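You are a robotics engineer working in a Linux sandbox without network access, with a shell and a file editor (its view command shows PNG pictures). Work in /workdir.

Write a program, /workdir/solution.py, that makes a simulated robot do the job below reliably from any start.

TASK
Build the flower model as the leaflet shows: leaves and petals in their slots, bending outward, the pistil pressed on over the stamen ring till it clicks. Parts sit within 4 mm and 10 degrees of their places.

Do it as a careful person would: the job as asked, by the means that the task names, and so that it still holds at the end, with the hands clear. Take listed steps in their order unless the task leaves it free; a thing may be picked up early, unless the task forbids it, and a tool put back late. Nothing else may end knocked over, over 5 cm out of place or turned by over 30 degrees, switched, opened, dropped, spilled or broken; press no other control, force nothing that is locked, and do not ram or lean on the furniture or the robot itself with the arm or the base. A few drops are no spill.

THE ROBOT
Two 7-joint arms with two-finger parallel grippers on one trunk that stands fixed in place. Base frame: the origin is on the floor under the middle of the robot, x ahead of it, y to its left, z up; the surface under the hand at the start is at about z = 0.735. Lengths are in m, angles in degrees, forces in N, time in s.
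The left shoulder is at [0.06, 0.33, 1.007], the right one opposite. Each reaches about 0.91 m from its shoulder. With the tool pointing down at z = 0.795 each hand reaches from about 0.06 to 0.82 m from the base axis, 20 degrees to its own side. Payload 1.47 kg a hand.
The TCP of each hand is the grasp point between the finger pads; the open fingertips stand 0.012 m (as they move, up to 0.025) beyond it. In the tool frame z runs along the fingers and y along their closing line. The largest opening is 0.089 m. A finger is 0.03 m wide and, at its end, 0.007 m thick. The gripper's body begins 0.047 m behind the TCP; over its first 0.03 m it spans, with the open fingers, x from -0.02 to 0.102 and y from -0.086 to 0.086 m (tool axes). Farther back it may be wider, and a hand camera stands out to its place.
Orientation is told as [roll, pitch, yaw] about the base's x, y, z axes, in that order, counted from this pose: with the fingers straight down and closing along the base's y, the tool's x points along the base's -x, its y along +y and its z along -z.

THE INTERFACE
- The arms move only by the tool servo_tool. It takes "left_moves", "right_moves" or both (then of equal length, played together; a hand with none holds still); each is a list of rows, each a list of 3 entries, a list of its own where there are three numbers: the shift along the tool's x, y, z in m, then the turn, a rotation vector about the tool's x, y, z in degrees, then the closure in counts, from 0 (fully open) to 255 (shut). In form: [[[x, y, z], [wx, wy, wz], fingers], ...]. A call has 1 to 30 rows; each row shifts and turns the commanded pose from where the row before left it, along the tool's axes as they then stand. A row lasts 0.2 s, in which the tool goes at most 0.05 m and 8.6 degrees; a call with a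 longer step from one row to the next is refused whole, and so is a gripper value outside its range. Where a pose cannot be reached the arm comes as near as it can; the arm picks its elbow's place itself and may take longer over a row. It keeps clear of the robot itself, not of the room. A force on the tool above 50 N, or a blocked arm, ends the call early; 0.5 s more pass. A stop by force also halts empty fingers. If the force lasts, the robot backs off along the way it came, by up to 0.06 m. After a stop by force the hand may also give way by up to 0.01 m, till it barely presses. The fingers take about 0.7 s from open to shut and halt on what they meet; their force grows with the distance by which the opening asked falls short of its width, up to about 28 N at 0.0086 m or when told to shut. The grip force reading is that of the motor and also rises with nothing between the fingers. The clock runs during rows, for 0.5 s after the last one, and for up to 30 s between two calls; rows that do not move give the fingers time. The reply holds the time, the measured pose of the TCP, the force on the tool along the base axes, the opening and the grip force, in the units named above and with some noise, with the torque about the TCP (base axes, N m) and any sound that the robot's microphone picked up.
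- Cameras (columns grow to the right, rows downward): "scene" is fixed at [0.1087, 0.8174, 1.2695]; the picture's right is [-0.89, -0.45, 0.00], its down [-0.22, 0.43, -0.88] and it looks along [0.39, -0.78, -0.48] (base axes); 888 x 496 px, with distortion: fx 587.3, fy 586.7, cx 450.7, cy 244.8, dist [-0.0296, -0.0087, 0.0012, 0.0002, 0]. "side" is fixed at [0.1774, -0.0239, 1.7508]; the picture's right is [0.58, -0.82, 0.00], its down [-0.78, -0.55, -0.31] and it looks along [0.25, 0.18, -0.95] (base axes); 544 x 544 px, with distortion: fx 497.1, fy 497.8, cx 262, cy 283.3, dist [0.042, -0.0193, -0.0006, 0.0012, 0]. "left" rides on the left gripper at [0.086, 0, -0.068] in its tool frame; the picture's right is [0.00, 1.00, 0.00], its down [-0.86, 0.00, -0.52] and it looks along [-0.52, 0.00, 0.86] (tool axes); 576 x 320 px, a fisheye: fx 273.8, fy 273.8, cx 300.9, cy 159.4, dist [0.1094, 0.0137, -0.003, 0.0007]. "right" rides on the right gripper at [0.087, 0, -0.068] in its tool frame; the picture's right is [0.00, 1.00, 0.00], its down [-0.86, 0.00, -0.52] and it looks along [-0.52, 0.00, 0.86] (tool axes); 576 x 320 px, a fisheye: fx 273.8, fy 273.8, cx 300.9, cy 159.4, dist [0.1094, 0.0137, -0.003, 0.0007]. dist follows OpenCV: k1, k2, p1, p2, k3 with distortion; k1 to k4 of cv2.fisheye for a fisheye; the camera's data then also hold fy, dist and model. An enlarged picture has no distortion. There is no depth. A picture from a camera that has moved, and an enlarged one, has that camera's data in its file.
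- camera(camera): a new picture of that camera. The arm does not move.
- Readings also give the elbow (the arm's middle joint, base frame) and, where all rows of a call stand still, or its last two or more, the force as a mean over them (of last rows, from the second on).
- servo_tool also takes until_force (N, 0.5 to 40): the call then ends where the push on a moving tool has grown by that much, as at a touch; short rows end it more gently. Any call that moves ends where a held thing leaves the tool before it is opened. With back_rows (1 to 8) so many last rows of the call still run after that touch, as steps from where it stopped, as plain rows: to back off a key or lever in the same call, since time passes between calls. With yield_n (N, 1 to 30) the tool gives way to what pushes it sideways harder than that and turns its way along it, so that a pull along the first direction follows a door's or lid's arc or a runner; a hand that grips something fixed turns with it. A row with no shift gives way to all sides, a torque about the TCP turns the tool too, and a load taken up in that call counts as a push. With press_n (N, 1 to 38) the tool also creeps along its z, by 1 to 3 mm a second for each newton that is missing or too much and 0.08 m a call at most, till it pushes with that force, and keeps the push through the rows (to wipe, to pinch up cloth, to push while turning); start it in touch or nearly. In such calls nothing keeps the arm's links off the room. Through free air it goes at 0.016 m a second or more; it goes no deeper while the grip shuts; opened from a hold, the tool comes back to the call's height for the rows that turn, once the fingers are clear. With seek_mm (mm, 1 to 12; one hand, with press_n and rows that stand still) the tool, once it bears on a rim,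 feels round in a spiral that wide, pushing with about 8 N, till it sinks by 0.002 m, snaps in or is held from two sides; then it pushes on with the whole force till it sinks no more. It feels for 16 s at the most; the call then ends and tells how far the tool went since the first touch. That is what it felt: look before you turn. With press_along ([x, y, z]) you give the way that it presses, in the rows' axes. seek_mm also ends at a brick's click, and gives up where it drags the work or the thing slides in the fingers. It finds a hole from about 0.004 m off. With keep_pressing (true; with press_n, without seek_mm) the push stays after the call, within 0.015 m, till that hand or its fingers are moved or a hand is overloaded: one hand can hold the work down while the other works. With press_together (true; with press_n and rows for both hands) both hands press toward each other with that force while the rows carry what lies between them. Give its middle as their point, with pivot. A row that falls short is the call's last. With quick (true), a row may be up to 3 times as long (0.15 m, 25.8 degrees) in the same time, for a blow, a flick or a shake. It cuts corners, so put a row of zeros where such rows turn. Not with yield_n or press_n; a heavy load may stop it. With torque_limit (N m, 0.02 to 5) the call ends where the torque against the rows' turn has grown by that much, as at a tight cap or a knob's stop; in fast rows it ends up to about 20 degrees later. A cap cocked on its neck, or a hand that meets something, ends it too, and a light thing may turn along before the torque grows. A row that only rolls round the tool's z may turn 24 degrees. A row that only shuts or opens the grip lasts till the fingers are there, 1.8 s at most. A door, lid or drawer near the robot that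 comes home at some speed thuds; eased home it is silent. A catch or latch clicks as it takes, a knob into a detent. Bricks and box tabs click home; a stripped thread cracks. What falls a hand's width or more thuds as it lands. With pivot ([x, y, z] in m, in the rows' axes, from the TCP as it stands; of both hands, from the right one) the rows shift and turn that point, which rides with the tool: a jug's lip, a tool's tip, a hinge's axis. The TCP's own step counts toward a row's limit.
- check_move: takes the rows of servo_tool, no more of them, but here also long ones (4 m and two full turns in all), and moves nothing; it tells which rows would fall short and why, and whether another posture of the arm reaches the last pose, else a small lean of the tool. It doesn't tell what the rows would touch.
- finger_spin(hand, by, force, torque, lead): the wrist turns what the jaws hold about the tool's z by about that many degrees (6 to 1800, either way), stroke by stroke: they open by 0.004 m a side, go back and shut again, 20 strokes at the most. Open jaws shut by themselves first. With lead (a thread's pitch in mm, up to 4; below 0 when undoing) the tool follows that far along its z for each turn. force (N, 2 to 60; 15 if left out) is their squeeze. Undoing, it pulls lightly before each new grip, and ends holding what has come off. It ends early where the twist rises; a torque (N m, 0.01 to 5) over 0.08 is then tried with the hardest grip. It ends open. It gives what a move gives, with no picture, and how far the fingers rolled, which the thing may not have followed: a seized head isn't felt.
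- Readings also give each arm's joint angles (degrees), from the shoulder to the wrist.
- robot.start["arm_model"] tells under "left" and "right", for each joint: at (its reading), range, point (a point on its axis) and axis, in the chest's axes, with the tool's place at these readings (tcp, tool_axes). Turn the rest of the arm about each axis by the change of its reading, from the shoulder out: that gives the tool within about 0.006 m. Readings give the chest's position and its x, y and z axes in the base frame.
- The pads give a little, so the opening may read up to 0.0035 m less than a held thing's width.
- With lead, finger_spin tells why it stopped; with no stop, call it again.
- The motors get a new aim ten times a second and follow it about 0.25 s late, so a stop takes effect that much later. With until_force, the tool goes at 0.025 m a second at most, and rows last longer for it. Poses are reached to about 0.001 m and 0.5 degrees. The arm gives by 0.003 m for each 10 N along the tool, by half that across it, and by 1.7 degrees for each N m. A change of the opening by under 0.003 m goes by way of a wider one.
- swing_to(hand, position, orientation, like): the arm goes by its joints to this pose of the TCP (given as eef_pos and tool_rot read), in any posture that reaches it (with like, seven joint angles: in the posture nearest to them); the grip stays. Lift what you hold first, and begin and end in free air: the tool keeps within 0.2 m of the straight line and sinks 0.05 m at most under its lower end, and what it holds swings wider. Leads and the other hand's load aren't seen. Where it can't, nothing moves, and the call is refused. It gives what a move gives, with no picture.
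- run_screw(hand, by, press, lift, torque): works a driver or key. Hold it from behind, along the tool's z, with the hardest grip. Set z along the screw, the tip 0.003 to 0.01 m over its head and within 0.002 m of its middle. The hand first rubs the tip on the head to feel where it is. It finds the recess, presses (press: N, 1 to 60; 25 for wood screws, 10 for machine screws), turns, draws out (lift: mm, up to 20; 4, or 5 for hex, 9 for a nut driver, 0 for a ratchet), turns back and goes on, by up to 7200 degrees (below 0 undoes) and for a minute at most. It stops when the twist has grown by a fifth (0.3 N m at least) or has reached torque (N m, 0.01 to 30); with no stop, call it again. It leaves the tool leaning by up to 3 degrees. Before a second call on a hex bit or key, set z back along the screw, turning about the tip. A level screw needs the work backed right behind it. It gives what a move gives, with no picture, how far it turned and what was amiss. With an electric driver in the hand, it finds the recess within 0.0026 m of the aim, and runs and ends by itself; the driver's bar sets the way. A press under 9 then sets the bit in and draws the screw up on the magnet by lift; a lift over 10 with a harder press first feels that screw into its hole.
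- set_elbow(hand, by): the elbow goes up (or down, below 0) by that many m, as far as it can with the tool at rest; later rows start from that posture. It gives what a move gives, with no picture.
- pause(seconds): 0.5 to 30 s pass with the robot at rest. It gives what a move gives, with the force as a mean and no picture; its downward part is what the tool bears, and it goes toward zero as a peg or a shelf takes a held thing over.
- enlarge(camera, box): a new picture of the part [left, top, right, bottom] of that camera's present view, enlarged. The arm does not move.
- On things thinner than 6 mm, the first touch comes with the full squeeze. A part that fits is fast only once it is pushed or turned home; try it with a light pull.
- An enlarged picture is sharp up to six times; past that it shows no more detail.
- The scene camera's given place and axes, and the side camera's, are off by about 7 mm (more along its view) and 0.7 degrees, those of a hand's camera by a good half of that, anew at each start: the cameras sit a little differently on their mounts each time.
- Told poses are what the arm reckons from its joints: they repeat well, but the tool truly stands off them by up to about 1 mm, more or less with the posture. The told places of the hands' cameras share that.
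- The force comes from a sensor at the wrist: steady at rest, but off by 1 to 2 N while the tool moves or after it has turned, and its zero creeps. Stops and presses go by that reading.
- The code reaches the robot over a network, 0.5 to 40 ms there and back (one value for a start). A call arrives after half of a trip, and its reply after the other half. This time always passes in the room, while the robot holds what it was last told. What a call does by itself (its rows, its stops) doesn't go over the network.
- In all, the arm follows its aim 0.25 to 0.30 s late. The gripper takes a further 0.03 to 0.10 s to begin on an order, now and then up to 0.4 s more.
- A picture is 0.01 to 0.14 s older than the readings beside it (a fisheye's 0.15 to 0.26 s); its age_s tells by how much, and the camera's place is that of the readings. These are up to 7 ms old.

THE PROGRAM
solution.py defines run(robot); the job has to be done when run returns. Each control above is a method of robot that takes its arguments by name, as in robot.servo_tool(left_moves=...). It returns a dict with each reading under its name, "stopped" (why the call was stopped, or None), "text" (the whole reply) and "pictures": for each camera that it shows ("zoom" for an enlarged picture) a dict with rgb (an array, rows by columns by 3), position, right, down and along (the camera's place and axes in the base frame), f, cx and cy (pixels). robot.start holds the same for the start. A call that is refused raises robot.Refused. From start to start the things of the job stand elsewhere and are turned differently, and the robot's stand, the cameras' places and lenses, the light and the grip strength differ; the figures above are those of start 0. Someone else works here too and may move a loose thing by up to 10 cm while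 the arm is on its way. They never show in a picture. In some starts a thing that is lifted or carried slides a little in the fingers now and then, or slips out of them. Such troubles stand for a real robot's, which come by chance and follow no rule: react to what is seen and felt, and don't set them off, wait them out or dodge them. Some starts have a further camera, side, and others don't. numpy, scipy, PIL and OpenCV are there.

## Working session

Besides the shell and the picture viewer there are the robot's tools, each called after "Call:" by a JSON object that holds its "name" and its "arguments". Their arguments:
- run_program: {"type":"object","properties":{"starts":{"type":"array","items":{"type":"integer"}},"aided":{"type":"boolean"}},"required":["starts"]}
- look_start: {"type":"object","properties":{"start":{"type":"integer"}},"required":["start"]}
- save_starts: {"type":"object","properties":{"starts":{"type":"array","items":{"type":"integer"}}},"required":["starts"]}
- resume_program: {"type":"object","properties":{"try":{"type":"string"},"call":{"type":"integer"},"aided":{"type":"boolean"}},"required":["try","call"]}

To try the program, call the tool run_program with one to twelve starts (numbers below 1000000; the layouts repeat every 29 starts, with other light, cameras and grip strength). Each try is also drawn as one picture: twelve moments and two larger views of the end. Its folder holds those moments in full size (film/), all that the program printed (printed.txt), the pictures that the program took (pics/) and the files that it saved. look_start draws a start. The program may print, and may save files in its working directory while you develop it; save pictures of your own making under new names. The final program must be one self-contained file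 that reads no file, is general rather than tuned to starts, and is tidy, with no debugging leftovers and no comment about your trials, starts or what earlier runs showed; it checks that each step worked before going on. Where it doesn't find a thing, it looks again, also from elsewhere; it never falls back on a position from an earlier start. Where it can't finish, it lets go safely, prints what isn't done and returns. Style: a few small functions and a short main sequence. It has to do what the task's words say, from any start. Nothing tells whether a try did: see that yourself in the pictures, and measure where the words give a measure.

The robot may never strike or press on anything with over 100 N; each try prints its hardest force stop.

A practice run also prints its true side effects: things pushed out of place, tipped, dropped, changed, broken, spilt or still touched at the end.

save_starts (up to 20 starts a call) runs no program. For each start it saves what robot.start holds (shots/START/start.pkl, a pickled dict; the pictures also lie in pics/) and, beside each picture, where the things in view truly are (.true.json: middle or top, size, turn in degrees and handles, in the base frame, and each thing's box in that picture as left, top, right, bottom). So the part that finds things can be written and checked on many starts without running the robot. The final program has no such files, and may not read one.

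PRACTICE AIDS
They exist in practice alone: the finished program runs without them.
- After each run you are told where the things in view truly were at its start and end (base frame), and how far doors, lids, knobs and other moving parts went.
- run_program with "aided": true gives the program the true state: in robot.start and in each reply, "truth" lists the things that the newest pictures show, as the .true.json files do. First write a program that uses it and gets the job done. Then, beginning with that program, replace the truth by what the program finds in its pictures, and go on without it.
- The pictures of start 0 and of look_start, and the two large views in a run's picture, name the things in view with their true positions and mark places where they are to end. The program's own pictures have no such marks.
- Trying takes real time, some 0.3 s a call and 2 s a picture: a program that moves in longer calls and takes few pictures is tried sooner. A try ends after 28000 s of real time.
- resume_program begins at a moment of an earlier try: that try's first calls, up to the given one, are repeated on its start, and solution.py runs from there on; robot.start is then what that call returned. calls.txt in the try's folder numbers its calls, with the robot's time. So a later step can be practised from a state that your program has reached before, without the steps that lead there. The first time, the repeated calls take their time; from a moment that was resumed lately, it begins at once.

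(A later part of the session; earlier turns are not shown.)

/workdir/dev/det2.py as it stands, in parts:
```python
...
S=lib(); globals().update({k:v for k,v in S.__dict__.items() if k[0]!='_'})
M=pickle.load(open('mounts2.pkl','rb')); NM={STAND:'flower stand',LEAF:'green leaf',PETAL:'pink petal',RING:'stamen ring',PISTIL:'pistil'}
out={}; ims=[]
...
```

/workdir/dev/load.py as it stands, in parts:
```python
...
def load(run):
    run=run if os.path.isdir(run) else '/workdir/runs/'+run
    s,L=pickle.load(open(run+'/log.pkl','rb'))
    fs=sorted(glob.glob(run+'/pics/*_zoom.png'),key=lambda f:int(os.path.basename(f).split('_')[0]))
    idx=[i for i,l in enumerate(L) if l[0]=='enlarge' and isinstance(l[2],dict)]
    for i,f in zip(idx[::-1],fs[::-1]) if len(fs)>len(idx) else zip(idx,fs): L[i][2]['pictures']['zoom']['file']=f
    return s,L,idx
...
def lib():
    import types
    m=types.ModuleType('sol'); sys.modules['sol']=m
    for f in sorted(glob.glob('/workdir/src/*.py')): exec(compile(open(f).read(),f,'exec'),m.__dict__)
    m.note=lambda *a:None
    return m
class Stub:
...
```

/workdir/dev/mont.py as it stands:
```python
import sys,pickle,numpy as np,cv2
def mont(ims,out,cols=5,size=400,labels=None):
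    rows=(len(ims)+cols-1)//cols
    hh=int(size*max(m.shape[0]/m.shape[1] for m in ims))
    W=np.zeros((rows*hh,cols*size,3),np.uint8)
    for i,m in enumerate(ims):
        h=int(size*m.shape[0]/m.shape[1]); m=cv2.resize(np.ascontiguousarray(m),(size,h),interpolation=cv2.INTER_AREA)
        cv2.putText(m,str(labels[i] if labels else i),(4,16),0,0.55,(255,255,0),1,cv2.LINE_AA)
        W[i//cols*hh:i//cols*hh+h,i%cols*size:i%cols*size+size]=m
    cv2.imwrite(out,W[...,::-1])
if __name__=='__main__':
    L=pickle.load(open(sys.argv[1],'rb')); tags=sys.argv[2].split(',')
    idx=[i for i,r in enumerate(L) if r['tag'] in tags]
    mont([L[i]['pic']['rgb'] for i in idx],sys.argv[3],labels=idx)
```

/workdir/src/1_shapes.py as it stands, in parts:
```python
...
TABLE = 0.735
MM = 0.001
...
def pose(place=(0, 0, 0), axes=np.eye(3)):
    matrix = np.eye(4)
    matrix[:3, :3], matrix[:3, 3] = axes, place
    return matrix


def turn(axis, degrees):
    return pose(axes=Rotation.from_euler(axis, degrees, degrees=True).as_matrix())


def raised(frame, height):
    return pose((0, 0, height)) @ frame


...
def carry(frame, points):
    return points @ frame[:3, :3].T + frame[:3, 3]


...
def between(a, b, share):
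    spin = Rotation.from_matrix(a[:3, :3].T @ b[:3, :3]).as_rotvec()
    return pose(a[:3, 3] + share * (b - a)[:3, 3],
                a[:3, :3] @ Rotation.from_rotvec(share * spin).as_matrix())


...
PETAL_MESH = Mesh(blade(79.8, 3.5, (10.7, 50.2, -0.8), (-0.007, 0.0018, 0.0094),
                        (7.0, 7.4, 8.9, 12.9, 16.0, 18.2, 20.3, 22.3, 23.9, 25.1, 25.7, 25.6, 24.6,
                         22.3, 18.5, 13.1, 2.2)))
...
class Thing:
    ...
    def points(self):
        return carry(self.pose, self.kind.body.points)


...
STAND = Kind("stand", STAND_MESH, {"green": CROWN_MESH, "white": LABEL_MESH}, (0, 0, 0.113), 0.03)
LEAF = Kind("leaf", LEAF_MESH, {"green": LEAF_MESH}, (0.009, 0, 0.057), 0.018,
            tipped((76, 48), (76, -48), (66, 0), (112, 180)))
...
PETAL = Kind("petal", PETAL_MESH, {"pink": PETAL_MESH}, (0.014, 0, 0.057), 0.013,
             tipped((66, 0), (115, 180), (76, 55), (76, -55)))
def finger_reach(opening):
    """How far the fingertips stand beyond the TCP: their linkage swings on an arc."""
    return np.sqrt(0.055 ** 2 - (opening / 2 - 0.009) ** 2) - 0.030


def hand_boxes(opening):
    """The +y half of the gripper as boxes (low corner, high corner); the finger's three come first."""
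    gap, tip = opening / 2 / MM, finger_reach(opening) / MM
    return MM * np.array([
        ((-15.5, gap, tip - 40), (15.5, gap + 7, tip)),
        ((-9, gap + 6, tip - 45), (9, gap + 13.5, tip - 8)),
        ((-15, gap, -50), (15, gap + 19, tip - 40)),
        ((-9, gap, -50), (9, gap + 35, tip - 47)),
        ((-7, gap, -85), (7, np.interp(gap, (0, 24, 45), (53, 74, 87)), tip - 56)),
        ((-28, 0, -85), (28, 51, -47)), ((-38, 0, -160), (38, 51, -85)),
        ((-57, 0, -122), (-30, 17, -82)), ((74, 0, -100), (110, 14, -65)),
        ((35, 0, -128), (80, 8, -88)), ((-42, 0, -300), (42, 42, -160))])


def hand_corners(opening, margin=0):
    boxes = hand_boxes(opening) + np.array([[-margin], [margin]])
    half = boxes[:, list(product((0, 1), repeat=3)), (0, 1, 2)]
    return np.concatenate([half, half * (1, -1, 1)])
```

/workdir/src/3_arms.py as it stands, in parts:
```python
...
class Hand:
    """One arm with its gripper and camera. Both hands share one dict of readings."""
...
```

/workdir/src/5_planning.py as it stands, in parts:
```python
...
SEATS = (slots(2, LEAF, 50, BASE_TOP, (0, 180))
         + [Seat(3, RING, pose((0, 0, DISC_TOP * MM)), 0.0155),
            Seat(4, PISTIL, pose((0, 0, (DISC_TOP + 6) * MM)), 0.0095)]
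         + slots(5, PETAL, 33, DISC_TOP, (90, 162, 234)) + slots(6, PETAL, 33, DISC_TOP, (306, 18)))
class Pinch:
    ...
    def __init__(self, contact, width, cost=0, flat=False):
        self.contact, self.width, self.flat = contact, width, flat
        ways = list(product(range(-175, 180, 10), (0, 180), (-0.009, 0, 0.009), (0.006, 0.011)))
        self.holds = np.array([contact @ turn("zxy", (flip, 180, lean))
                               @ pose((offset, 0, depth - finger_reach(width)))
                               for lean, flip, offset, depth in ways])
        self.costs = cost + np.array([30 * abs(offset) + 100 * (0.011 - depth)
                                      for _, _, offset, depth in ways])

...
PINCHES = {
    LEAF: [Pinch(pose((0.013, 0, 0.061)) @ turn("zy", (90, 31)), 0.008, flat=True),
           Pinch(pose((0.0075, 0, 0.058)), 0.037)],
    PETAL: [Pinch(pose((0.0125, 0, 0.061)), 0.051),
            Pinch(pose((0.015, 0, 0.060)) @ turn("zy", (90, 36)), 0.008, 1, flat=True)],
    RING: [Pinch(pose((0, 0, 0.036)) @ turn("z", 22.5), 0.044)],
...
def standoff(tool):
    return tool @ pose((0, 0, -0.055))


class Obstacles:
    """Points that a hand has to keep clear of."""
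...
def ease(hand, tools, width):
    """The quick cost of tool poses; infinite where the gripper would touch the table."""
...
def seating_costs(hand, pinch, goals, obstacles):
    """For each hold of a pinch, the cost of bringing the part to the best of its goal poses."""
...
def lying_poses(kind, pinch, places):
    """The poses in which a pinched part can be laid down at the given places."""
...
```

```bash
cd /workdir && cat dev/rec.py dev/load.py dev/t_survey.py; cat dev/map1.py dev/grip_view.py dev/dbg.py
```

```text
# ======== dev recorder
import pickle as _pk, time as _tm, traceback as _tb
_LOG = []; _TXT = []
def note(*a):
    _TXT.append(f"[{len(_LOG)} {_LOG[-1][3] if _LOG else 0}] " + " ".join(str(np.round(x, 4).tolist()) if isinstance(x, (np.ndarray, float, np.floating)) else str(x) for x in a))
class _Rec:
    def __init__(s, r): s.r = r; s.start = r.start; s.Refused = r.Refused; s.t = 0
    def __getattr__(s, n):
        def f(**k):
            try: o = getattr(s.r, n)(**k)
            except s.r.Refused as e:
                _LOG.append((n, k, str(e), s.t)); note('REFUSED', n, e); raise
            s.t = o.get('clock', s.t)
            c = dict(o); c['pictures'] = {a: {x: y for x, y in p.items() if x != 'rgb'} for a, p in o['pictures'].items()}
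            _LOG.append((n, k, c, s.t))
            for l in o['text'].split('\n'):
                if n not in ('enlarge', 'camera') and not l.startswith(('left_', 'right_', 'clock', 'chest', 'left joints', 'right joints', 'stops so far')): note('   >>', l[:150])
            return o
        return f
_run = run
def run(robot):
    t = _tm.process_time()
    try: _run(_Rec(robot))
    except Exception: note(_tb.format_exc()); raise
    finally:
        note('cpu', _tm.process_time() - t)
        _pk.dump((dict(robot.start), _LOG), open('log.pkl', 'wb')); open('notes.txt', 'w').write('\n'.join(_TXT) + '\n')
import pickle,glob,cv2,numpy as np,sys,os
sys.path.insert(0,'/workdir/dev')
from mont import mont
def load(run):
    run=run if os.path.isdir(run) else '/workdir/runs/'+run
    s,L=pickle.load(open(run+'/log.pkl','rb'))
    fs=sorted(glob.glob(run+'/pics/*_zoom.png'),key=lambda f:int(os.path.basename(f).split('_')[0]))
    idx=[i for i,l in enumerate(L) if l[0]=='enlarge' and isinstance(l[2],dict)]
    for i,f in zip(idx[::-1],fs[::-1]) if len(fs)>len(idx) else zip(idx,fs): L[i][2]['pictures']['zoom']['file']=f
    return s,L,idx
def pic(l):
    p=dict(l[2]['pictures']['zoom']); p['rgb']=cv2.imread(p['file'])[...,::-1].copy(); return p
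def lib():
    import types
    m=types.ModuleType('sol'); sys.modules['sol']=m
    for f in sorted(glob.glob('/workdir/src/*.py')): exec(compile(open(f).read(),f,'exec'),m.__dict__)
    m.note=lambda *a:None
    return m
class Stub:
    class Refused(Exception): pass
    def __init__(s,start): s.start=start
def truth(s,L):
    th={}
    for t in s.get('truth',[])+sum([l[2].get('truth',[]) for l in L if isinstance(l[2],dict)],[]): th[t['name'],tuple(np.round(t['centre'],2))]=t
    return list(th.values())
def overlay(p,sights,scale=1):
    im=p['rgb'].copy()
    for s in sights:
        P,n,w=s.outline(); px,d=s.view.project(P)
        for q in px: cv2.circle(im,tuple(np.int32(q*16)),12,(0,255,255),-1,cv2.LINE_AA,4)
    return im
np.set_printoptions(suppress=True,linewidth=200,precision=2)


def run(robot):
    rd=dict(robot.start); H=[Hand(robot,n,rd) for n in('left','right')]
    def snap(h,box,tag):
        h.call('enlarge',camera=h.name,box=box); _LOG[-1][1]['tag']=tag
    for h in sorted(H,key=lambda h:abs(h.pose[1,3])):
        T=h.viewpoint((.45,.22*h.side,1.35),(.46,.17*h.side,TABLE),(1,0,0)); h.swing(T)
    h.servo(h.still(1))
    for h in H:
        for y in (.26,-.26): snap(h,h.zoom_box(np.array([.6,y,TABLE]),.33),'tile')
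        for y in (.33,0,-.33):
            for x in (.45,.75): snap(h,h.zoom_box(np.array([x,y,TABLE]),.21),'small')
        snap(h,[170,170,430,320],'fingers')
    for t in robot.start['truth']+rd['truth']:
        if t['name']=='flower stand': S=np.array(t['centre'])
    for h in H: snap(h,h.zoom_box(S,.11),'top')
    for h in H:
        az=np.arctan2(*(h.shoulder-S)[1::-1])
        for da,el,top in ((-25,55,90),(25,55,-90)):
            a=az+np.radians(da); d=np.array([np.cos(a),np.sin(a),0]); eye=S+.33*(d*np.cos(np.radians(el))+[0,0,np.sin(np.radians(el))])
            T=h.viewpoint(eye,S,carry(turn('z',top),-d))
            try: h.swing(T)
            except Setback as e: note(e); continue
            h.servo(h.still(1)); snap(h,h.zoom_box(S,.11),'cal')
        T=h.viewpoint((.40,.5*h.side,1.13),S+[0,0,.08],(0,0,-1)); h.swing(T); h.servo(h.still(1)); snap(h,h.zoom_box(S,.11),'obs')
from load import *
import time
S=lib(); globals().update({k:v for k,v in S.__dict__.items() if k[0]!='_'})
s,L,idx=load('009_start203'); H=[Hand(Stub(s),n,dict(s)) for n in('left','right')]
ways=np.array(list(product(range(-175, 180, 10), (0, 180), (-9, 0, 9), (6, 11))))
places=[(.36,.25,TABLE),(.36,-.25,TABLE)]
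st=Thing(STAND,pose((.45,0,TABLE))@turn('z',30))
for si in (0,2,3,4,8):
    seat=SEATS[si]; ob=Obstacles(np.concatenate([st.points]+[Thing(x.kind,st.pose@x.pose@turn('y',3*(x.kind in(PETAL,LEAF)))).points for x in SEATS[:si]]))
    for pinch in PINCHES[seat.kind]:
        t=time.time(); c=np.minimum(*[seating_costs(h,pinch,[st.pose@seat.pose@sp for sp in seat.kind.spins],ob) for h in H])+pinch.costs; t1=time.time()-t
        ly=lying_poses(seat.kind,pinch,places); nr=len(ly)//24
        print(seat.kind.name,si,pinch.width,'%.1fs'%t1,np.isfinite(c).sum())
        for r in range(nr):
            p=np.minimum(*[ease(h,ly[r::nr,None]@pinch.holds,pinch.width).min(0) for h in H])
            print('    rest',r,[(*ways[i].tolist(),round(float(c[i]),1),round(float(p[i]),1)) for i in np.argsort(c+p)[:7] if c[i]+p[i]<99])
import sys; sys.path.insert(0,'dev')
from sil import *; from mont import mont
L=pickle.load(open('runs/005_start0/log.pkl','rb'))
G=[r for r in L if r['tag']=='g']; ims=[]
for i,r in enumerate(G):
    if i in(5,7): continue
    p=r['pic']; T=inv(camT(p))@pose(*r['pose']['left'])
    half,cz,stp=(140,-100,20) if i%4==0 else (75,-35,10)
    g=(np.arange(600)-299.5)/600*2*half; X,Z=np.meshgrid(g,g+cz)
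    P=np.stack([X*0-15,X,Z],-1) if i<4 else np.stack([X,X*0,Z],-1)
    u=px(p,app(T,P/1000)).astype(np.float32); im=cv2.remap(p['rgb'],u[...,0],u[...,1],cv2.INTER_CUBIC)
    im=(255*(im/255.)**0.5).astype(np.uint8)
    for v in range(-300,300,stp):
        a=int((v/half+1)*300); b=int(((v-cz)/half+1)*300)
        for w in range(-300,300,stp): cv2.circle(im,(a,int(((w-cz)/half+1)*300)),1,(255,0,0),-1)
        if v%(2*stp)==0: cv2.putText(im,str(v),(a-10,595),0,.4,(0,0,255)); cv2.putText(im,str(v),(2,b+4),0,.4,(0,0,255))
    ims.append(im)
O=[r for r in L if r['tag']=='own']
ims+=[(255*(r['pic']['rgb']/255.)**0.6).astype(np.uint8) for r in O[3:5]]
mont(ims,'/tmp/a.png',4,500)
from load import *
S=lib(); globals().update({k:v for k,v in S.__dict__.items() if k[0]!='_'})
M=pickle.load(open('mounts2.pkl','rb'))
def getviews(run,tag='tile'):
    s,L,idx=load(run); rd=dict(s); rd.update(L[2][2]); H={n:Hand(Stub(s),n,rd) for n in('left','right')}
    for n in H: H[n].mount.pose=M[run][n]
    V=[]
    for i in idx:
        if L[i][1]['tag']==tag:
            v=View(pic(L[i]),H[L[i][1]['camera']]); v.p=pic(L[i]); V.append(v)
            for h in H.values(): v.hide(h)
    return V,truth(s,L)
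if __name__=='__main__':
    V,tr=getviews('/workdir/runs/009_start204'); known=[find(STAND,V,[])]
    for k in range(5):
        sp=next(spots(PETAL,V,known)); vs=[v for v in V if abs(v.project(sp)[0]-288).max()<288]; th,m=recognise(PETAL,sp,vs,known); known.append(th); print(sp*1e3,len(vs),m,th.middle*1e3)
    print([t for t in tr if 'leaflet' in t['name'] or 'shirt' in t['name']])
```

```bash
cd /workdir && python dev/grip_view.py && ls runs runs/009_start203 | head -60
```

```text
runs:
003_start0
004_start0
005_start0
006_start0
007_start0
007_start116
007_start145
007_start29
007_start58
007_start87
008_start0
008_start1
008_start2
008_start3
009_start203
009_start204
009_start207
009_start208
009_start209
009_start210
009_start211
009_start212
009_start213
009_start214
009_start215
009_start216

runs/009_start203:
calls.txt
film
film.png
log.pkl
notes.txt
pics
printed.txt
solution.py
```

View /tmp/a.png

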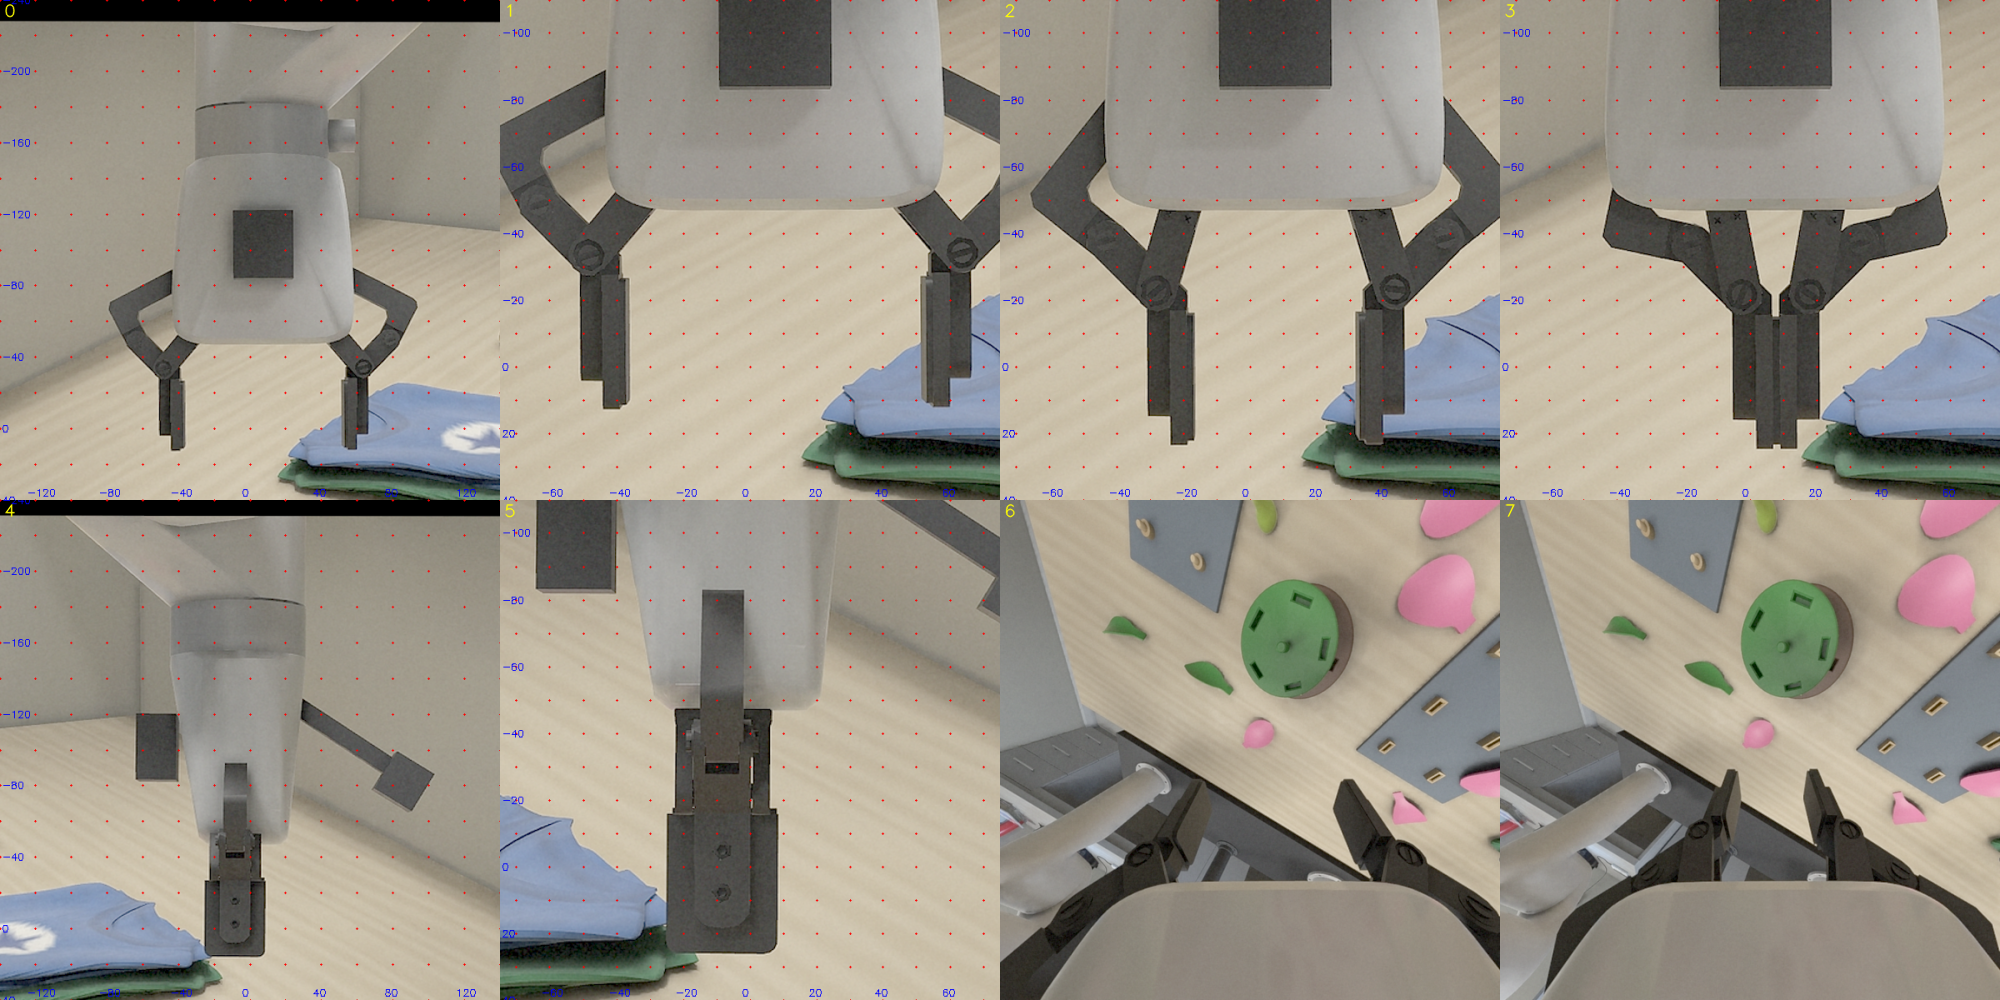

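View /workdir/start0/pics/000_scene.png

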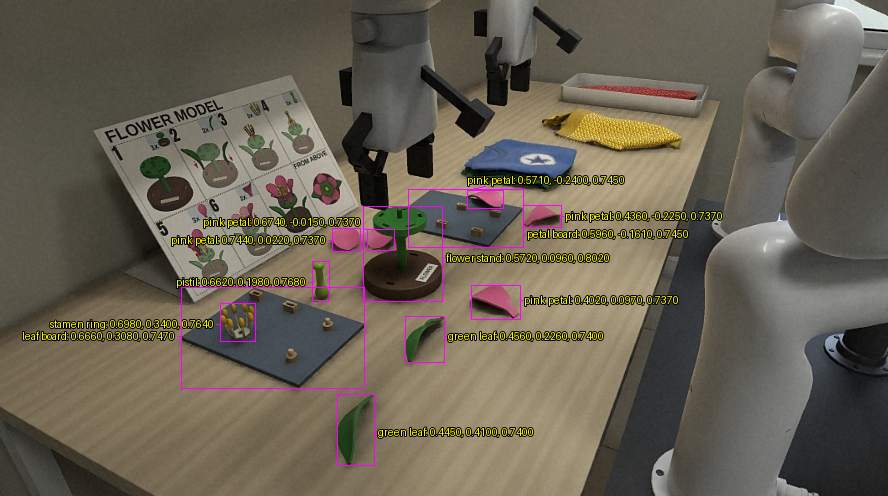

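```bash
cd /workdir/dev && cat > gap1.py <<'EOF'
from load import *
S=lib(); globals().update({k:v for k,v in S.__dict__.items() if k[0]!='_'})
def hb(opening):
    gap, tip = opening / 2 / MM, finger_reach(opening) / MM
    return MM * np.array([
        ((-15.2, gap, tip - 40), (15.2, gap + 6.8, tip)),
        ((-8, gap + 6, tip - 45), (8, gap + 13, tip - 9.5)),
        ((-15, gap, -50), (15, gap + 19, tip - 40)),
        ((-9, gap, -50), (9, gap + 35, tip - 47)),
        ((-7, gap, -85), (7, np.interp(gap, (0, 24, 45), (53, 74, 87)), tip - 56)),
        ((-28, 0, -85), (28, 51, -47)), ((-38, 0, -160), (38, 51, -85)),
        ((-57, 0, -122), (-30, 17, -82)), ((74, 0, -100), (110, 14, -65)),
        ((35, 0, -128), (80, 8, -88)), ((-42, 0, -300), (42, 42, -160))])
S.hand_boxes=hb
P=PETAL_MESH.points.reshape(-1,18,3)[1:-1]; print('edge',(P[:,8]+P[:,9])[8:]/2*1e3)
seat=SEATS[8]
ob=Obstacles(np.concatenate([Thing(x.kind,x.pose@turn('y',3*(x.kind in(PETAL,LEAF)))).points for x in SEATS[:8]]))
rest=PETAL.rests[0]; rest=raised(rest,-carry(rest,PETAL_MESH.points)[:,2].min()); print('contact height',carry(rest,np.array([.0125,0,.061])))
for depth in (.003,.006,.011):
  for off in (-.009,-.0045,0,.0045,.009):
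    row=[]
    for lean in range(-75,20,10):
        h=pose((.0125,0,.061))@turn('zxy',(0,180,lean))@pose((off,0,depth-finger_reach(.051)))
        T=seat.pose@h
        g=min(ob.gap(f,.053) for f in(T,between(T,standoff(T),.2),raised(T,.01)))
        low=carry(rest@h,S.hand_corners(.057).reshape(-1,3))[:,2].min()
        row.append('%5.1f/%5.1f'%(g*1e3,low*1e3))
    print(depth,'%7.4f'%off,' '.join(row))
print(list(range(-75,20,10)))
EOF
OMP_NUM_THREADS=1 python gap1.py; ls ../runs/007_start0 ../runs/008_start0; cat ../runs/008_start0/printed.txt | head -30
```

```text
edge [[ 1.18 20.3  40.65]
 [ 2.49 22.3  45.78]
 [ 4.29 23.9  50.77]
 [ 6.62 25.1  55.57]
 [ 9.53 25.7  60.05]
 [12.99 25.6  64.12]
 [16.98 24.6  67.7 ]
 [21.41 22.3  70.69]
 [26.09 18.5  73.18]
 [30.83 13.1  75.35]
 [35.52  2.2  77.32]]
contact height [0.06 0.   0.02]
0.003 -0.0090 -22.6/ 10.1 -12.9/ 13.8  -4.5/ 12.7  -2.7/ 11.8  -2.0/ 10.9  -2.0/ 10.3  -0.3/ -9.5   0.9/-31.6   0.9/-52.2   0.9/-70.7
0.003 -0.0045 -22.0/ 10.8  -9.6/ 13.7  -2.7/ 11.9  -2.7/ 10.2  -2.0/  8.6  -2.0/  7.3  -0.3/-13.0   0.9/-35.5   0.9/-56.4   0.9/-75.2
0.003  0.0000 -18.6/ 11.5  -6.3/ 13.6  -2.0/ 11.0  -2.0/  8.5  -2.0/  6.3  -2.0/  4.4  -0.3/-16.5   0.9/-39.4   0.9/-60.7   0.9/-79.6
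0.003  0.0045 -15.6/ 12.2  -4.2/ 13.5  -1.6/ 10.1  -0.9/  6.9  -0.6/  4.0  -0.5/  1.4  -0.3/-20.0   0.9/-43.4   0.9/-64.9   0.9/-84.1
0.003  0.0090 -12.7/ 12.9  -3.1/ 13.4   0.9/  9.3   0.9/  5.3   0.9/  1.7   0.9/ -1.5   1.0/-23.5   1.2/-47.3   1.1/-69.2   0.9/-88.5
0.006 -0.0090 -22.4/  7.1 -12.9/ 10.8  -5.4/  9.8  -2.7/  9.0  -2.7/  8.4  -2.0/  8.0  -2.0/-11.4  -1.6/-33.0  -0.0/-53.2   0.9/-71.2
0.006 -0.0045 -20.6/  7.8  -9.6/ 10.7  -2.7/  8.9  -2.7/  7.4  -2.7/  6.1  -2.0/  5.1  -2.0/-14.9  -1.6/-37.0  -0.0/-57.4   0.9/-75.6
0.006  0.0000 -18.2/  8.5  -6.8/ 10.6  -2.0/  8.1  -2.0/  5.7  -2.0/  3.7  -2.0/  2.1  -2.0/-18.4  -1.6/-40.9  -0.0/-61.7   0.9/-80.1
0.006  0.0045 -15.6/  9.2  -6.0/ 10.5  -1.7/  7.2  -1.5/  4.1  -0.6/  1.4  -0.5/ -0.8  -0.8/-21.9  -1.4/-44.8  -0.0/-65.9   0.9/-84.5
0.006  0.0090 -12.7/ 10.0  -5.6/ 10.4  -0.6/  6.3   0.9/  2.5   0.9/ -0.9   0.9/ -3.8   1.0/-25.4   1.2/-48.8   1.1/-70.2   0.9/-89.0
0.011 -0.0090 -22.6/  2.2 -12.8/  5.8  -5.4/  4.9  -2.9/  4.3  -2.7/  4.1  -2.7/  4.2  -2.7/-14.5  -2.0/-35.4  -2.0/-54.8  -2.0/-72.0
0.011 -0.0045 -20.5/  2.9 -11.7/  5.7  -3.6/  4.0  -2.7/  2.7  -2.7/  1.8  -2.7/  1.3  -2.7/-18.0  -2.0/-39.4  -2.0/-59.0  -2.0/-76.4
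0.011  0.0000 -16.9/  3.6 -10.5/  5.6  -3.0/  3.1  -2.0/  1.1  -2.0/ -0.5  -2.0/ -1.7  -2.2/-21.5  -2.0/-43.3  -2.0/-63.3  -2.0/-80.9
0.011  0.0045 -16.4/  4.3  -9.1/  5.5  -2.9/  2.3  -1.5/ -0.5  -0.6/ -2.9  -0.5/ -4.6  -0.8/-25.0  -1.4/-47.3  -2.0/-67.5  -2.0/-85.3
0.011  0.0090 -16.4/  5.0  -7.9/  5.4  -2.9/  1.4   0.6/ -2.2   0.9/ -5.2   0.9/ -7.6   1.0/-28.5   1.2/-51.2   0.9/-71.8   0.8/-89.8
[-75, -65, -55, -45, -35, -25, -15, -5, 5, 15]
../runs/007_start0:
calls.txt
film
film.png
log.pkl
pics
printed.txt
solution.py

../runs/008_start0:
calls.txt
film
film.png
log.pkl
notes.txt
pics
printed.txt
solution.py
```

```bash
cd /workdir && python - <<'EOF'
import re
p='src/1_shapes.py'; s=open(p).read()
s=s.replace("""        ((-15.5, gap, tip - 40), (15.5, gap + 7, tip)),
        ((-9, gap + 6, tip - 45), (9, gap + 13.5, tip - 8)),""","""        ((-15.2, gap, tip - 40), (15.2, gap + 7, tip)),
        ((-8, gap + 6, tip - 45), (8, gap + 13, tip - 9)),""")
open(p,'w').write(s)
p='src/5_planning.py'; s=open(p).read()
s=s.replace("(-0.009, 0, 0.009), (0.006, 0.011)","(-0.007, 0, 0.007), (0.005, 0.01)").replace("(0.011 - depth)","(0.01 - depth)")
open(p,'w').write(s)
EOF
cd dev && OMP_NUM_THREADS=1 python map1.py | cut -c1-260
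cat > map2.py <<'EOF'
from load import *
import time
S=lib(); globals().update({k:v for k,v in S.__dict__.items() if k[0]!='_'})
s,L,idx=load('009_start203'); H=[Hand(Stub(s),n,dict(s)) for n in('left','right')]
places=[(.40,.25,TABLE),(.40,-.25,TABLE)]
def pickable(kind,pinch,r):
    ly=lying_poses(kind,pinch,places); nr=len(ly)//24
    return np.minimum(*[ease(h,ly[r::nr,None]@pinch.holds,pinch.width).min(0) for h in H])
import copy
cases=[]
for name,si,kind,pi,r in(('leaf+',0,LEAF,0,0),('leaf-',0,LEAF,0,1),('petal',8,PETAL,0,0)):
    pinch=copy.copy(PINCHES[kind][pi]); p=pickable(kind,pinch,r)+pinch.costs; k=np.argsort(p); k=k[p[k]<9]; pinch.holds=pinch.holds[k]; cases.append((name,si,pinch,p[k]))
y=float(sys.argv[1])
for name,si,pinch,p in cases:
  for x in (.34,.38,.42,.46,.50,.54,.58):
    row=[]
    for yaw in range(0,360,20):
        seat=SEATS[si]; a0=np.degrees(np.arctan2(seat.pose[1,3],seat.pose[0,3]))
        st=Thing(STAND,pose((x,y,TABLE))@turn('z',yaw-a0))
        ob=Obstacles(np.concatenate([st.points]+[Thing(q.kind,st.pose@q.pose@turn('y',3*(q.kind in(PETAL,LEAF)))).points for q in SEATS[:si]]))
        row.append((np.minimum(*[seating_costs(h,pinch,[st.pose@seat.pose],ob) for h in H])+p).min())
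    print(name,x,y,' '.join('%4.1f'%c for c in row),flush=True)
EOF
(OMP_NUM_THREADS=1 python map2.py 0 > a.txt & OMP_NUM_THREADS=1 python map2.py 0.12 > b.txt; wait; cat a.txt b.txt)
```

```text
leaf 0 0.008 0.4s 164
    rest 0 [(35, 0, 0, 6, 0.9, 0.6), (45, 0, 0, 6, 1.3, 0.4), (35, 0, 9, 6, 1.2, 0.6), (55, 0, 0, 6, 1.5, 0.3), (65, 180, 9, 6, 1.7, 0.2), (65, 0, -9, 6, 1.7, 0.2), (65, 0, 0, 6, 1.8, 0.2)]
    rest 1 [(-55, 180, 0, 6, 1.5, 0.3), (-65, 180, -9, 6, 1.6, 0.2), (-65, 0, 9, 6, 1.6, 0.2), (-65, 0, 0, 6, 1.6, 0.2), (-65, 180, 0, 6, 1.6, 0.2), (-45, 180, 0, 6, 1.5, 0.4), (-35, 180, 0, 6, 1.4, 0.6)]
leaf 0 0.037 0.3s 76
    rest 0 [(-5, 180, 0, 6, 2.6, 0.5)]
    rest 1 []
stamen ring 2 0.044 0.8s 168
    rest 0 [(-15, 180, 0, 11, 0.1, 0.0), (15, 180, 0, 11, 0.1, 0.0), (15, 0, 0, 11, 0.1, 0.0), (-15, 0, 0, 11, 0.1, 0.0), (-25, 0, 0, 11, 0.1, 0.1), (-25, 180, 0, 11, 0.1, 0.1), (25, 0, 0, 11, 0.1, 0.1)]
pistil 3 0.019 0.8s 168
    rest 0 [(15, 0, 0, 11, 0.1, 0.0), (15, 180, 0, 11, 0.1, 0.0), (-15, 0, 0, 11, 0.1, 0.0), (-15, 180, 0, 11, 0.1, 0.0), (25, 0, 0, 11, 0.1, 0.1), (25, 180, 0, 11, 0.1, 0.1), (-25, 0, 0, 11, 0.1, 0.1)]
    rest 1 [(-65, 0, -9, 6, 1.4, 0.1), (-65, 180, 9, 6, 1.4, 0.1)]
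petal 4 0.051 0.6s 156
    rest 0 [(-35, 0, -9, 11, 0.4, 0.1), (-35, 180, 9, 11, 0.4, 0.1), (-25, 180, 9, 11, 0.3, 0.2), (-25, 0, -9, 11, 0.3, 0.2), (-15, 180, 9, 11, 0.3, 0.4), (-5, 180, 9, 11, 0.2, 0.5), (-35, 180, 0, 6, 0.7, 0.1)]
    rest 1 []
petal 4 0.008 0.4s 144
    rest 0 [(35, 0, 0, 11, 1.5, 0.6), (45, 0, 0, 11, 1.7, 0.4), (55, 0, 0, 11, 1.9, 0.3), (55, 180, 0, 11, 1.9, 0.3), (55, 0, -9, 11, 1.9, 0.3), (35, 0, -9, 11, 1.7, 0.6), (45, 0, -9, 11, 1.8, 0.4)]
    rest 1 [(-45, 180, 0, 11, 1.5, 0.4), (-35, 180, 0, 11, 1.4, 0.6), (-55, 180, 0, 11, 1.8, 0.3), (-55, 180, -9, 11, 1.8, 0.3), (-45, 180, -9, 11, 1.7, 0.4), (-45, 180, 9, 11, 1.7, 0.4), (-35, 180, 9, 11, 1.6, 0.6)]
petal 8 0.051 0.5s 93
    rest 0 [(-45, 0, 9, 6, 2.3, 0.1), (-55, 0, 9, 6, 3.2, 0.0), (-5, 180, 9, 6, 3.1, 0.5)]
    rest 1 []
petal 8 0.008 0.3s 110
    rest 0 [(45, 0, 0, 11, 1.6, 0.4), (35, 0, 0, 11, 1.5, 0.6), (55, 180, 0, 11, 1.8, 0.3), (55, 0, 0, 11, 1.8, 0.3), (55, 0, -9, 11, 2.0, 0.3), (35, 0, -9, 11, 1.7, 0.6), (45, 0, -9, 11, 1.9, 0.4)]
    rest 1 [(-35, 180, -9, 11, 2.5, 0.6)]
leaf+ 0.34 0.0  1.5  1.5  1.9  2.5  2.5  inf  inf  inf  inf  2.1  2.9  1.9  1.7  1.5  1.5  1.4  1.4  1.5
leaf+ 0.38 0.0  1.5  1.5  1.6  2.0  2.5  2.1  inf  inf  1.6  2.1  2.4  1.8  1.5  1.5  1.5  1.4  1.5  1.5
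leaf+ 0.42 0.0  1.5  1.5  1.5  1.8  2.4  2.0  1.6  1.7  1.6  2.1  2.2  1.8  1.5  1.5  1.4  1.4  1.7  1.5
leaf+ 0.46 0.0  1.5  1.5  1.5  1.5  1.8  1.9  1.6  1.6  1.6  2.1  1.9  1.6  1.5  1.5  1.4  1.9  2.5  1.6
leaf+ 0.5 0.0  1.5  1.5  1.5  1.6  1.5  1.7  1.6  1.6  1.6  1.7  1.8  1.5  1.5  1.5  1.4  inf  inf  1.8
leaf+ 0.54 0.0  1.7  1.5  1.5  1.6  1.5  1.4  1.6  1.6  1.5  1.5  1.7  1.5  1.5  1.5  2.1  inf  inf  2.5
leaf+ 0.58 0.0  1.8  1.5  1.5  1.5  1.5  1.4  1.6  1.6  1.5  1.5  1.6  1.5  1.5  1.5  inf  inf  inf  inf
leaf- 0.34 0.0  1.5  1.5  1.4  1.4  1.5  1.5  1.7  1.9  2.9  2.1  inf  inf  inf  inf  2.5  2.5  1.9  1.5
leaf- 0.38 0.0  1.5  1.5  1.5  1.4  1.5  1.5  1.5  1.8  2.4  2.1  1.6  inf  inf  2.1  2.5  2.0  1.6  1.5
leaf- 0.42 0.0  1.5  1.5  1.7  1.4  1.4  1.5  1.5  1.8  2.2  2.1  1.6  1.7  1.6  2.0  2.4  1.8  1.5  1.5
leaf- 0.46 0.0  1.5  1.6  2.5  1.9  1.4  1.5  1.5  1.6  1.9  2.1  1.6  1.6  1.6  1.9  1.8  1.5  1.5  1.5
leaf- 0.5 0.0  1.5  1.8  inf  inf  1.4  1.5  1.5  1.5  1.8  1.7  1.6  1.6  1.6  1.7  1.5  1.6  1.5  1.5
leaf- 0.54 0.0  1.7  2.5  inf  inf  2.1  1.5  1.5  1.5  1.7  1.5  1.5  1.6  1.6  1.4  1.5  1.6  1.5  1.5
leaf- 0.58 0.0  1.8  inf  inf  inf  inf  1.5  1.5  1.5  1.6  1.5  1.5  1.6  1.6  1.4  1.5  1.5  1.5  1.5
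petal 0.34 0.0  2.5  2.4  2.5  2.7  2.8  2.4  2.5  2.4  2.3  2.3  2.3  2.4  2.5  2.4  2.8  2.7  2.5  2.4
petal 0.38 0.0  2.4  2.5  2.4  2.6  2.5  2.5  2.4  2.3  2.3  2.3  2.3  2.3  2.4  2.5  2.5  2.6  2.4  2.5
petal 0.42 0.0  2.5  2.4  2.3  2.5  2.5  2.4  2.4  2.3  2.3  2.3  2.3  2.3  2.4  2.4  2.5  2.5  2.3  2.4
petal 0.46 0.0  2.5  2.4  2.3  2.5  2.4  2.4  2.4  2.3  2.3  2.3  2.3  2.3  2.4  2.4  2.4  2.5  2.3  2.4
petal 0.5 0.0  2.4  2.4  2.3  2.4  2.4  2.4  2.4  2.3  2.3  2.9  2.3  2.3  2.4  2.4  2.4  2.4  2.3  2.4
petal 0.54 0.0  2.4  2.4  2.3  2.4  2.4  2.4  2.3  2.3  2.9  3.6  2.9  2.3  2.3  2.4  2.4  2.4  2.3  2.4
petal 0.58 0.0  2.4  2.4  2.3  2.4  2.4  2.4  2.3  2.7  3.6  3.6  3.6  2.7  2.3  2.4  2.4  2.4  2.3  2.4
leaf+ 0.34 0.12  1.5  1.5  2.1  3.0  4.2  inf  inf  inf  inf  1.5  1.5  1.7  1.5  1.5  1.4  1.4  1.4  1.4
leaf+ 0.38 0.12  1.5  1.5  1.7  2.5  3.5  4.2  inf  inf  1.8  1.5  1.5  1.7  1.5  1.5  1.4  1.4  1.4  1.4
leaf+ 0.42 0.12  1.5  1.5  1.5  2.0  2.8  2.9  2.5  2.1  1.8  1.5  1.5  1.7  1.5  1.5  1.5  1.5  1.4  1.4
leaf+ 0.46 0.12  1.5  1.5  1.5  1.7  2.1  2.9  2.5  2.0  1.7  1.5  1.5  1.6  1.5  1.5  1.5  2.2  1.8  1.4
leaf+ 0.5 0.12  1.5  1.5  1.5  1.6  1.8  2.6  2.5  1.8  1.6  1.5  1.5  1.5  1.5  1.5  2.1  inf  3.7  1.7
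leaf+ 0.54 0.12  1.5  1.5  1.5  1.6  1.5  1.8  1.9  1.9  1.6  1.5  1.5  1.5  1.5  1.5  inf  inf  inf  2.3
leaf+ 0.58 0.12  1.8  1.5  1.5  1.5  1.5  1.5  1.6  1.7  1.5  1.5  1.5  1.5  1.5  2.0  inf  inf  inf  inf
leaf- 0.34 0.12  1.5  1.4  1.4  1.4  1.4  1.4  1.7  1.8  3.0  4.7  inf  inf  inf  inf  1.5  1.7  1.6  1.5
leaf- 0.38 0.12  1.5  1.4  1.4  1.4  1.4  1.5  1.6  1.7  2.4  4.1  3.9  inf  inf  1.6  1.5  1.5  1.6  1.5
leaf- 0.42 0.12  1.5  1.5  1.4  1.4  1.4  1.4  1.5  1.7  2.0  3.3  3.6  1.9  1.8  1.5  1.5  1.5  1.6  1.5
leaf- 0.46 0.12  1.7  2.2  2.0  1.4  1.4  1.4  1.5  1.6  1.8  2.6  3.1  1.9  1.8  1.5  1.5  1.5  1.5  1.5
leaf- 0.5 0.12  1.9  2.8  inf  2.0  1.4  1.4  1.5  1.5  1.8  2.3  2.7  1.9  1.6  1.5  1.4  1.5  1.5  1.5
leaf- 0.54 0.12  2.0  inf  inf  inf  1.7  1.4  1.5  1.5  1.7  1.9  2.1  1.7  1.6  1.5  1.4  1.6  1.5  1.5
leaf- 0.58 0.12  2.3  inf  inf  inf  inf  1.4  1.5  1.5  1.6  1.6  1.6  1.5  1.6  1.5  1.5  1.6  1.5  1.7
petal 0.34 0.12  2.7  2.9  2.5  2.4  2.5  2.6  2.7  2.9  2.6  2.5  2.3  2.3  2.4  2.8  3.4  3.6  3.7  3.1
petal 0.38 0.12  2.8  2.7  2.4  2.4  2.4  2.4  2.6  2.8  2.6  2.4  2.3  2.4  2.4  2.5  2.9  3.2  3.4  3.1
petal 0.42 0.12  2.8  2.6  2.4  2.4  2.4  2.4  2.5  2.8  2.6  2.4  2.3  2.3  2.5  2.4  2.6  2.9  2.9  2.9
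petal 0.46 0.12  2.6  2.4  2.5  2.4  2.4  2.3  2.4  2.7  2.7  2.4  2.3  2.3  2.3  2.4  2.4  2.6  2.8  2.7
petal 0.5 0.12  2.5  2.5  2.4  2.4  2.4  2.3  2.4  2.6  2.8  2.4  2.3  2.3  2.3  2.4  2.4  2.5  2.4  2.4
petal 0.54 0.12  2.5  2.5  2.4  2.4  2.4  2.3  2.4  3.2  3.6  2.8  2.3  2.3  2.3  2.4  2.4  2.4  2.5  2.3
petal 0.58 0.12  2.4  2.4  2.4  2.4  2.4  2.3  3.1  3.6  3.6  3.6  2.9  2.3  2.3  2.3  2.4  2.4  2.4  2.3
```

```bash
cd /workdir/dev && grep -h -i "heard\|left the tool\|stopped" ../runs/008_start*/notes.txt | cut -c1-200 | sort | uniq | head -12; python - <<'EOF'
from load import *
import json
s,L,idx=load('008_start0'); print([k for k in L[3][2]]); print(L[3][2]['text'])
for r in ('006_start0','007_start0'):
    try:
        X=pickle.load(open('../runs/'+r+'/log.pkl','rb'))
        for x in X:
            if 'snap' in str(x): print(r,str(x)[:700]); break
    except Exception as e: print(e)
os.system("grep -h -i snap ../runs/*/printed.txt | head -5 | cut -c1-300")
ims=[]
for n in range(29):
    th={}
    for f in glob.glob(f'../shots/{n}/pics/*.true.json')+glob.glob(f'../shots/{n}/*.true.json'):
        j=json.load(open(f)); j=j if isinstance(j,list) else j.get('things',j)
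        for t in j: th[t['name'],tuple(np.round(t['centre'],2))]=t
    im=np.full((330,440,3),255,np.uint8)
    P=lambda c:(int(220-c[1]*380),int(400-c[0]*380))
    for t in th.values():
        c=t['centre']; nm=t['name']
        if n==0 and ('board' in nm or 'stand' in nm): print(t)
        col={'pink petal':(200,100,255),'green leaf':(0,140,0),'pistil':(0,220,160),'stamen ring':(0,160,255),'flower stand':(30,50,90)}.get(nm)
        if col: cv2.circle(im,P(c),int(380*(.066 if 'stand' in nm else .035 if nm[0] in 'pg' and nm!='pistil' else .018)),col,-1)
        elif 'board' in nm:
            a=np.radians(t.get('turn',t.get('yaw',0))); R=np.array([[np.cos(a),-np.sin(a)],[np.sin(a),np.cos(a)]])
            cv2.polylines(im,[np.array([P(c[:2]+R@(np.array(q)*t['size'][:2]/2)) for q in((1,1),(1,-1),(-1,-1),(-1,1))])],True,(200,100,0),1)
        else: cv2.putText(im,nm[:8],P(c),0,.4,(0,0,0))
    cv2.rectangle(im,P((.36,.13)),P((.55,-.13)),(0,0,255),1); cv2.rectangle(im,(0,0),(439,329),(0,0,0),1); ims.append(im[...,::-1].copy())
ims.append(ims[0]*0)
cv2.imwrite('/tmp/a.png',np.vstack([np.hstack(ims[i:i+5]) for i in range(0,30,5)])[...,::-1])
EOF
```

```text
   >> heard: snap
['stopped', 'text', '0.85 times; it has an f, cx and cy of its own', 'truth', 'pictures']
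0.85 times; it has an f, cx and cy of its own
{'name': 'flower stand', 'centre': [0.572, 0.096, 0.802], 'size': [0.132, 0.132, 0.134], 'yaw': -83.0, 'tilt': 0, 'foot_top_z': [0.735, 0.869], 'box': [105, 125, 213, 241]}
{'name': 'petal board', 'centre': [0.596, -0.161, 0.745], 'size': [0.18, 0.22, 0.02], 'yaw': -90.0, 'tilt': 0, 'foot_top_z': [0.735, 0.755], 'box': [-2, 116, 113, 224]}
{'name': 'leaf board', 'centre': [0.666, 0.308, 0.747], 'size': [0.15, 0.22, 0.025], 'yaw': -91.0, 'tilt': 0, 'foot_top_z': [0.735, 0.76], 'box': [257, 155, 359, 256]}
```

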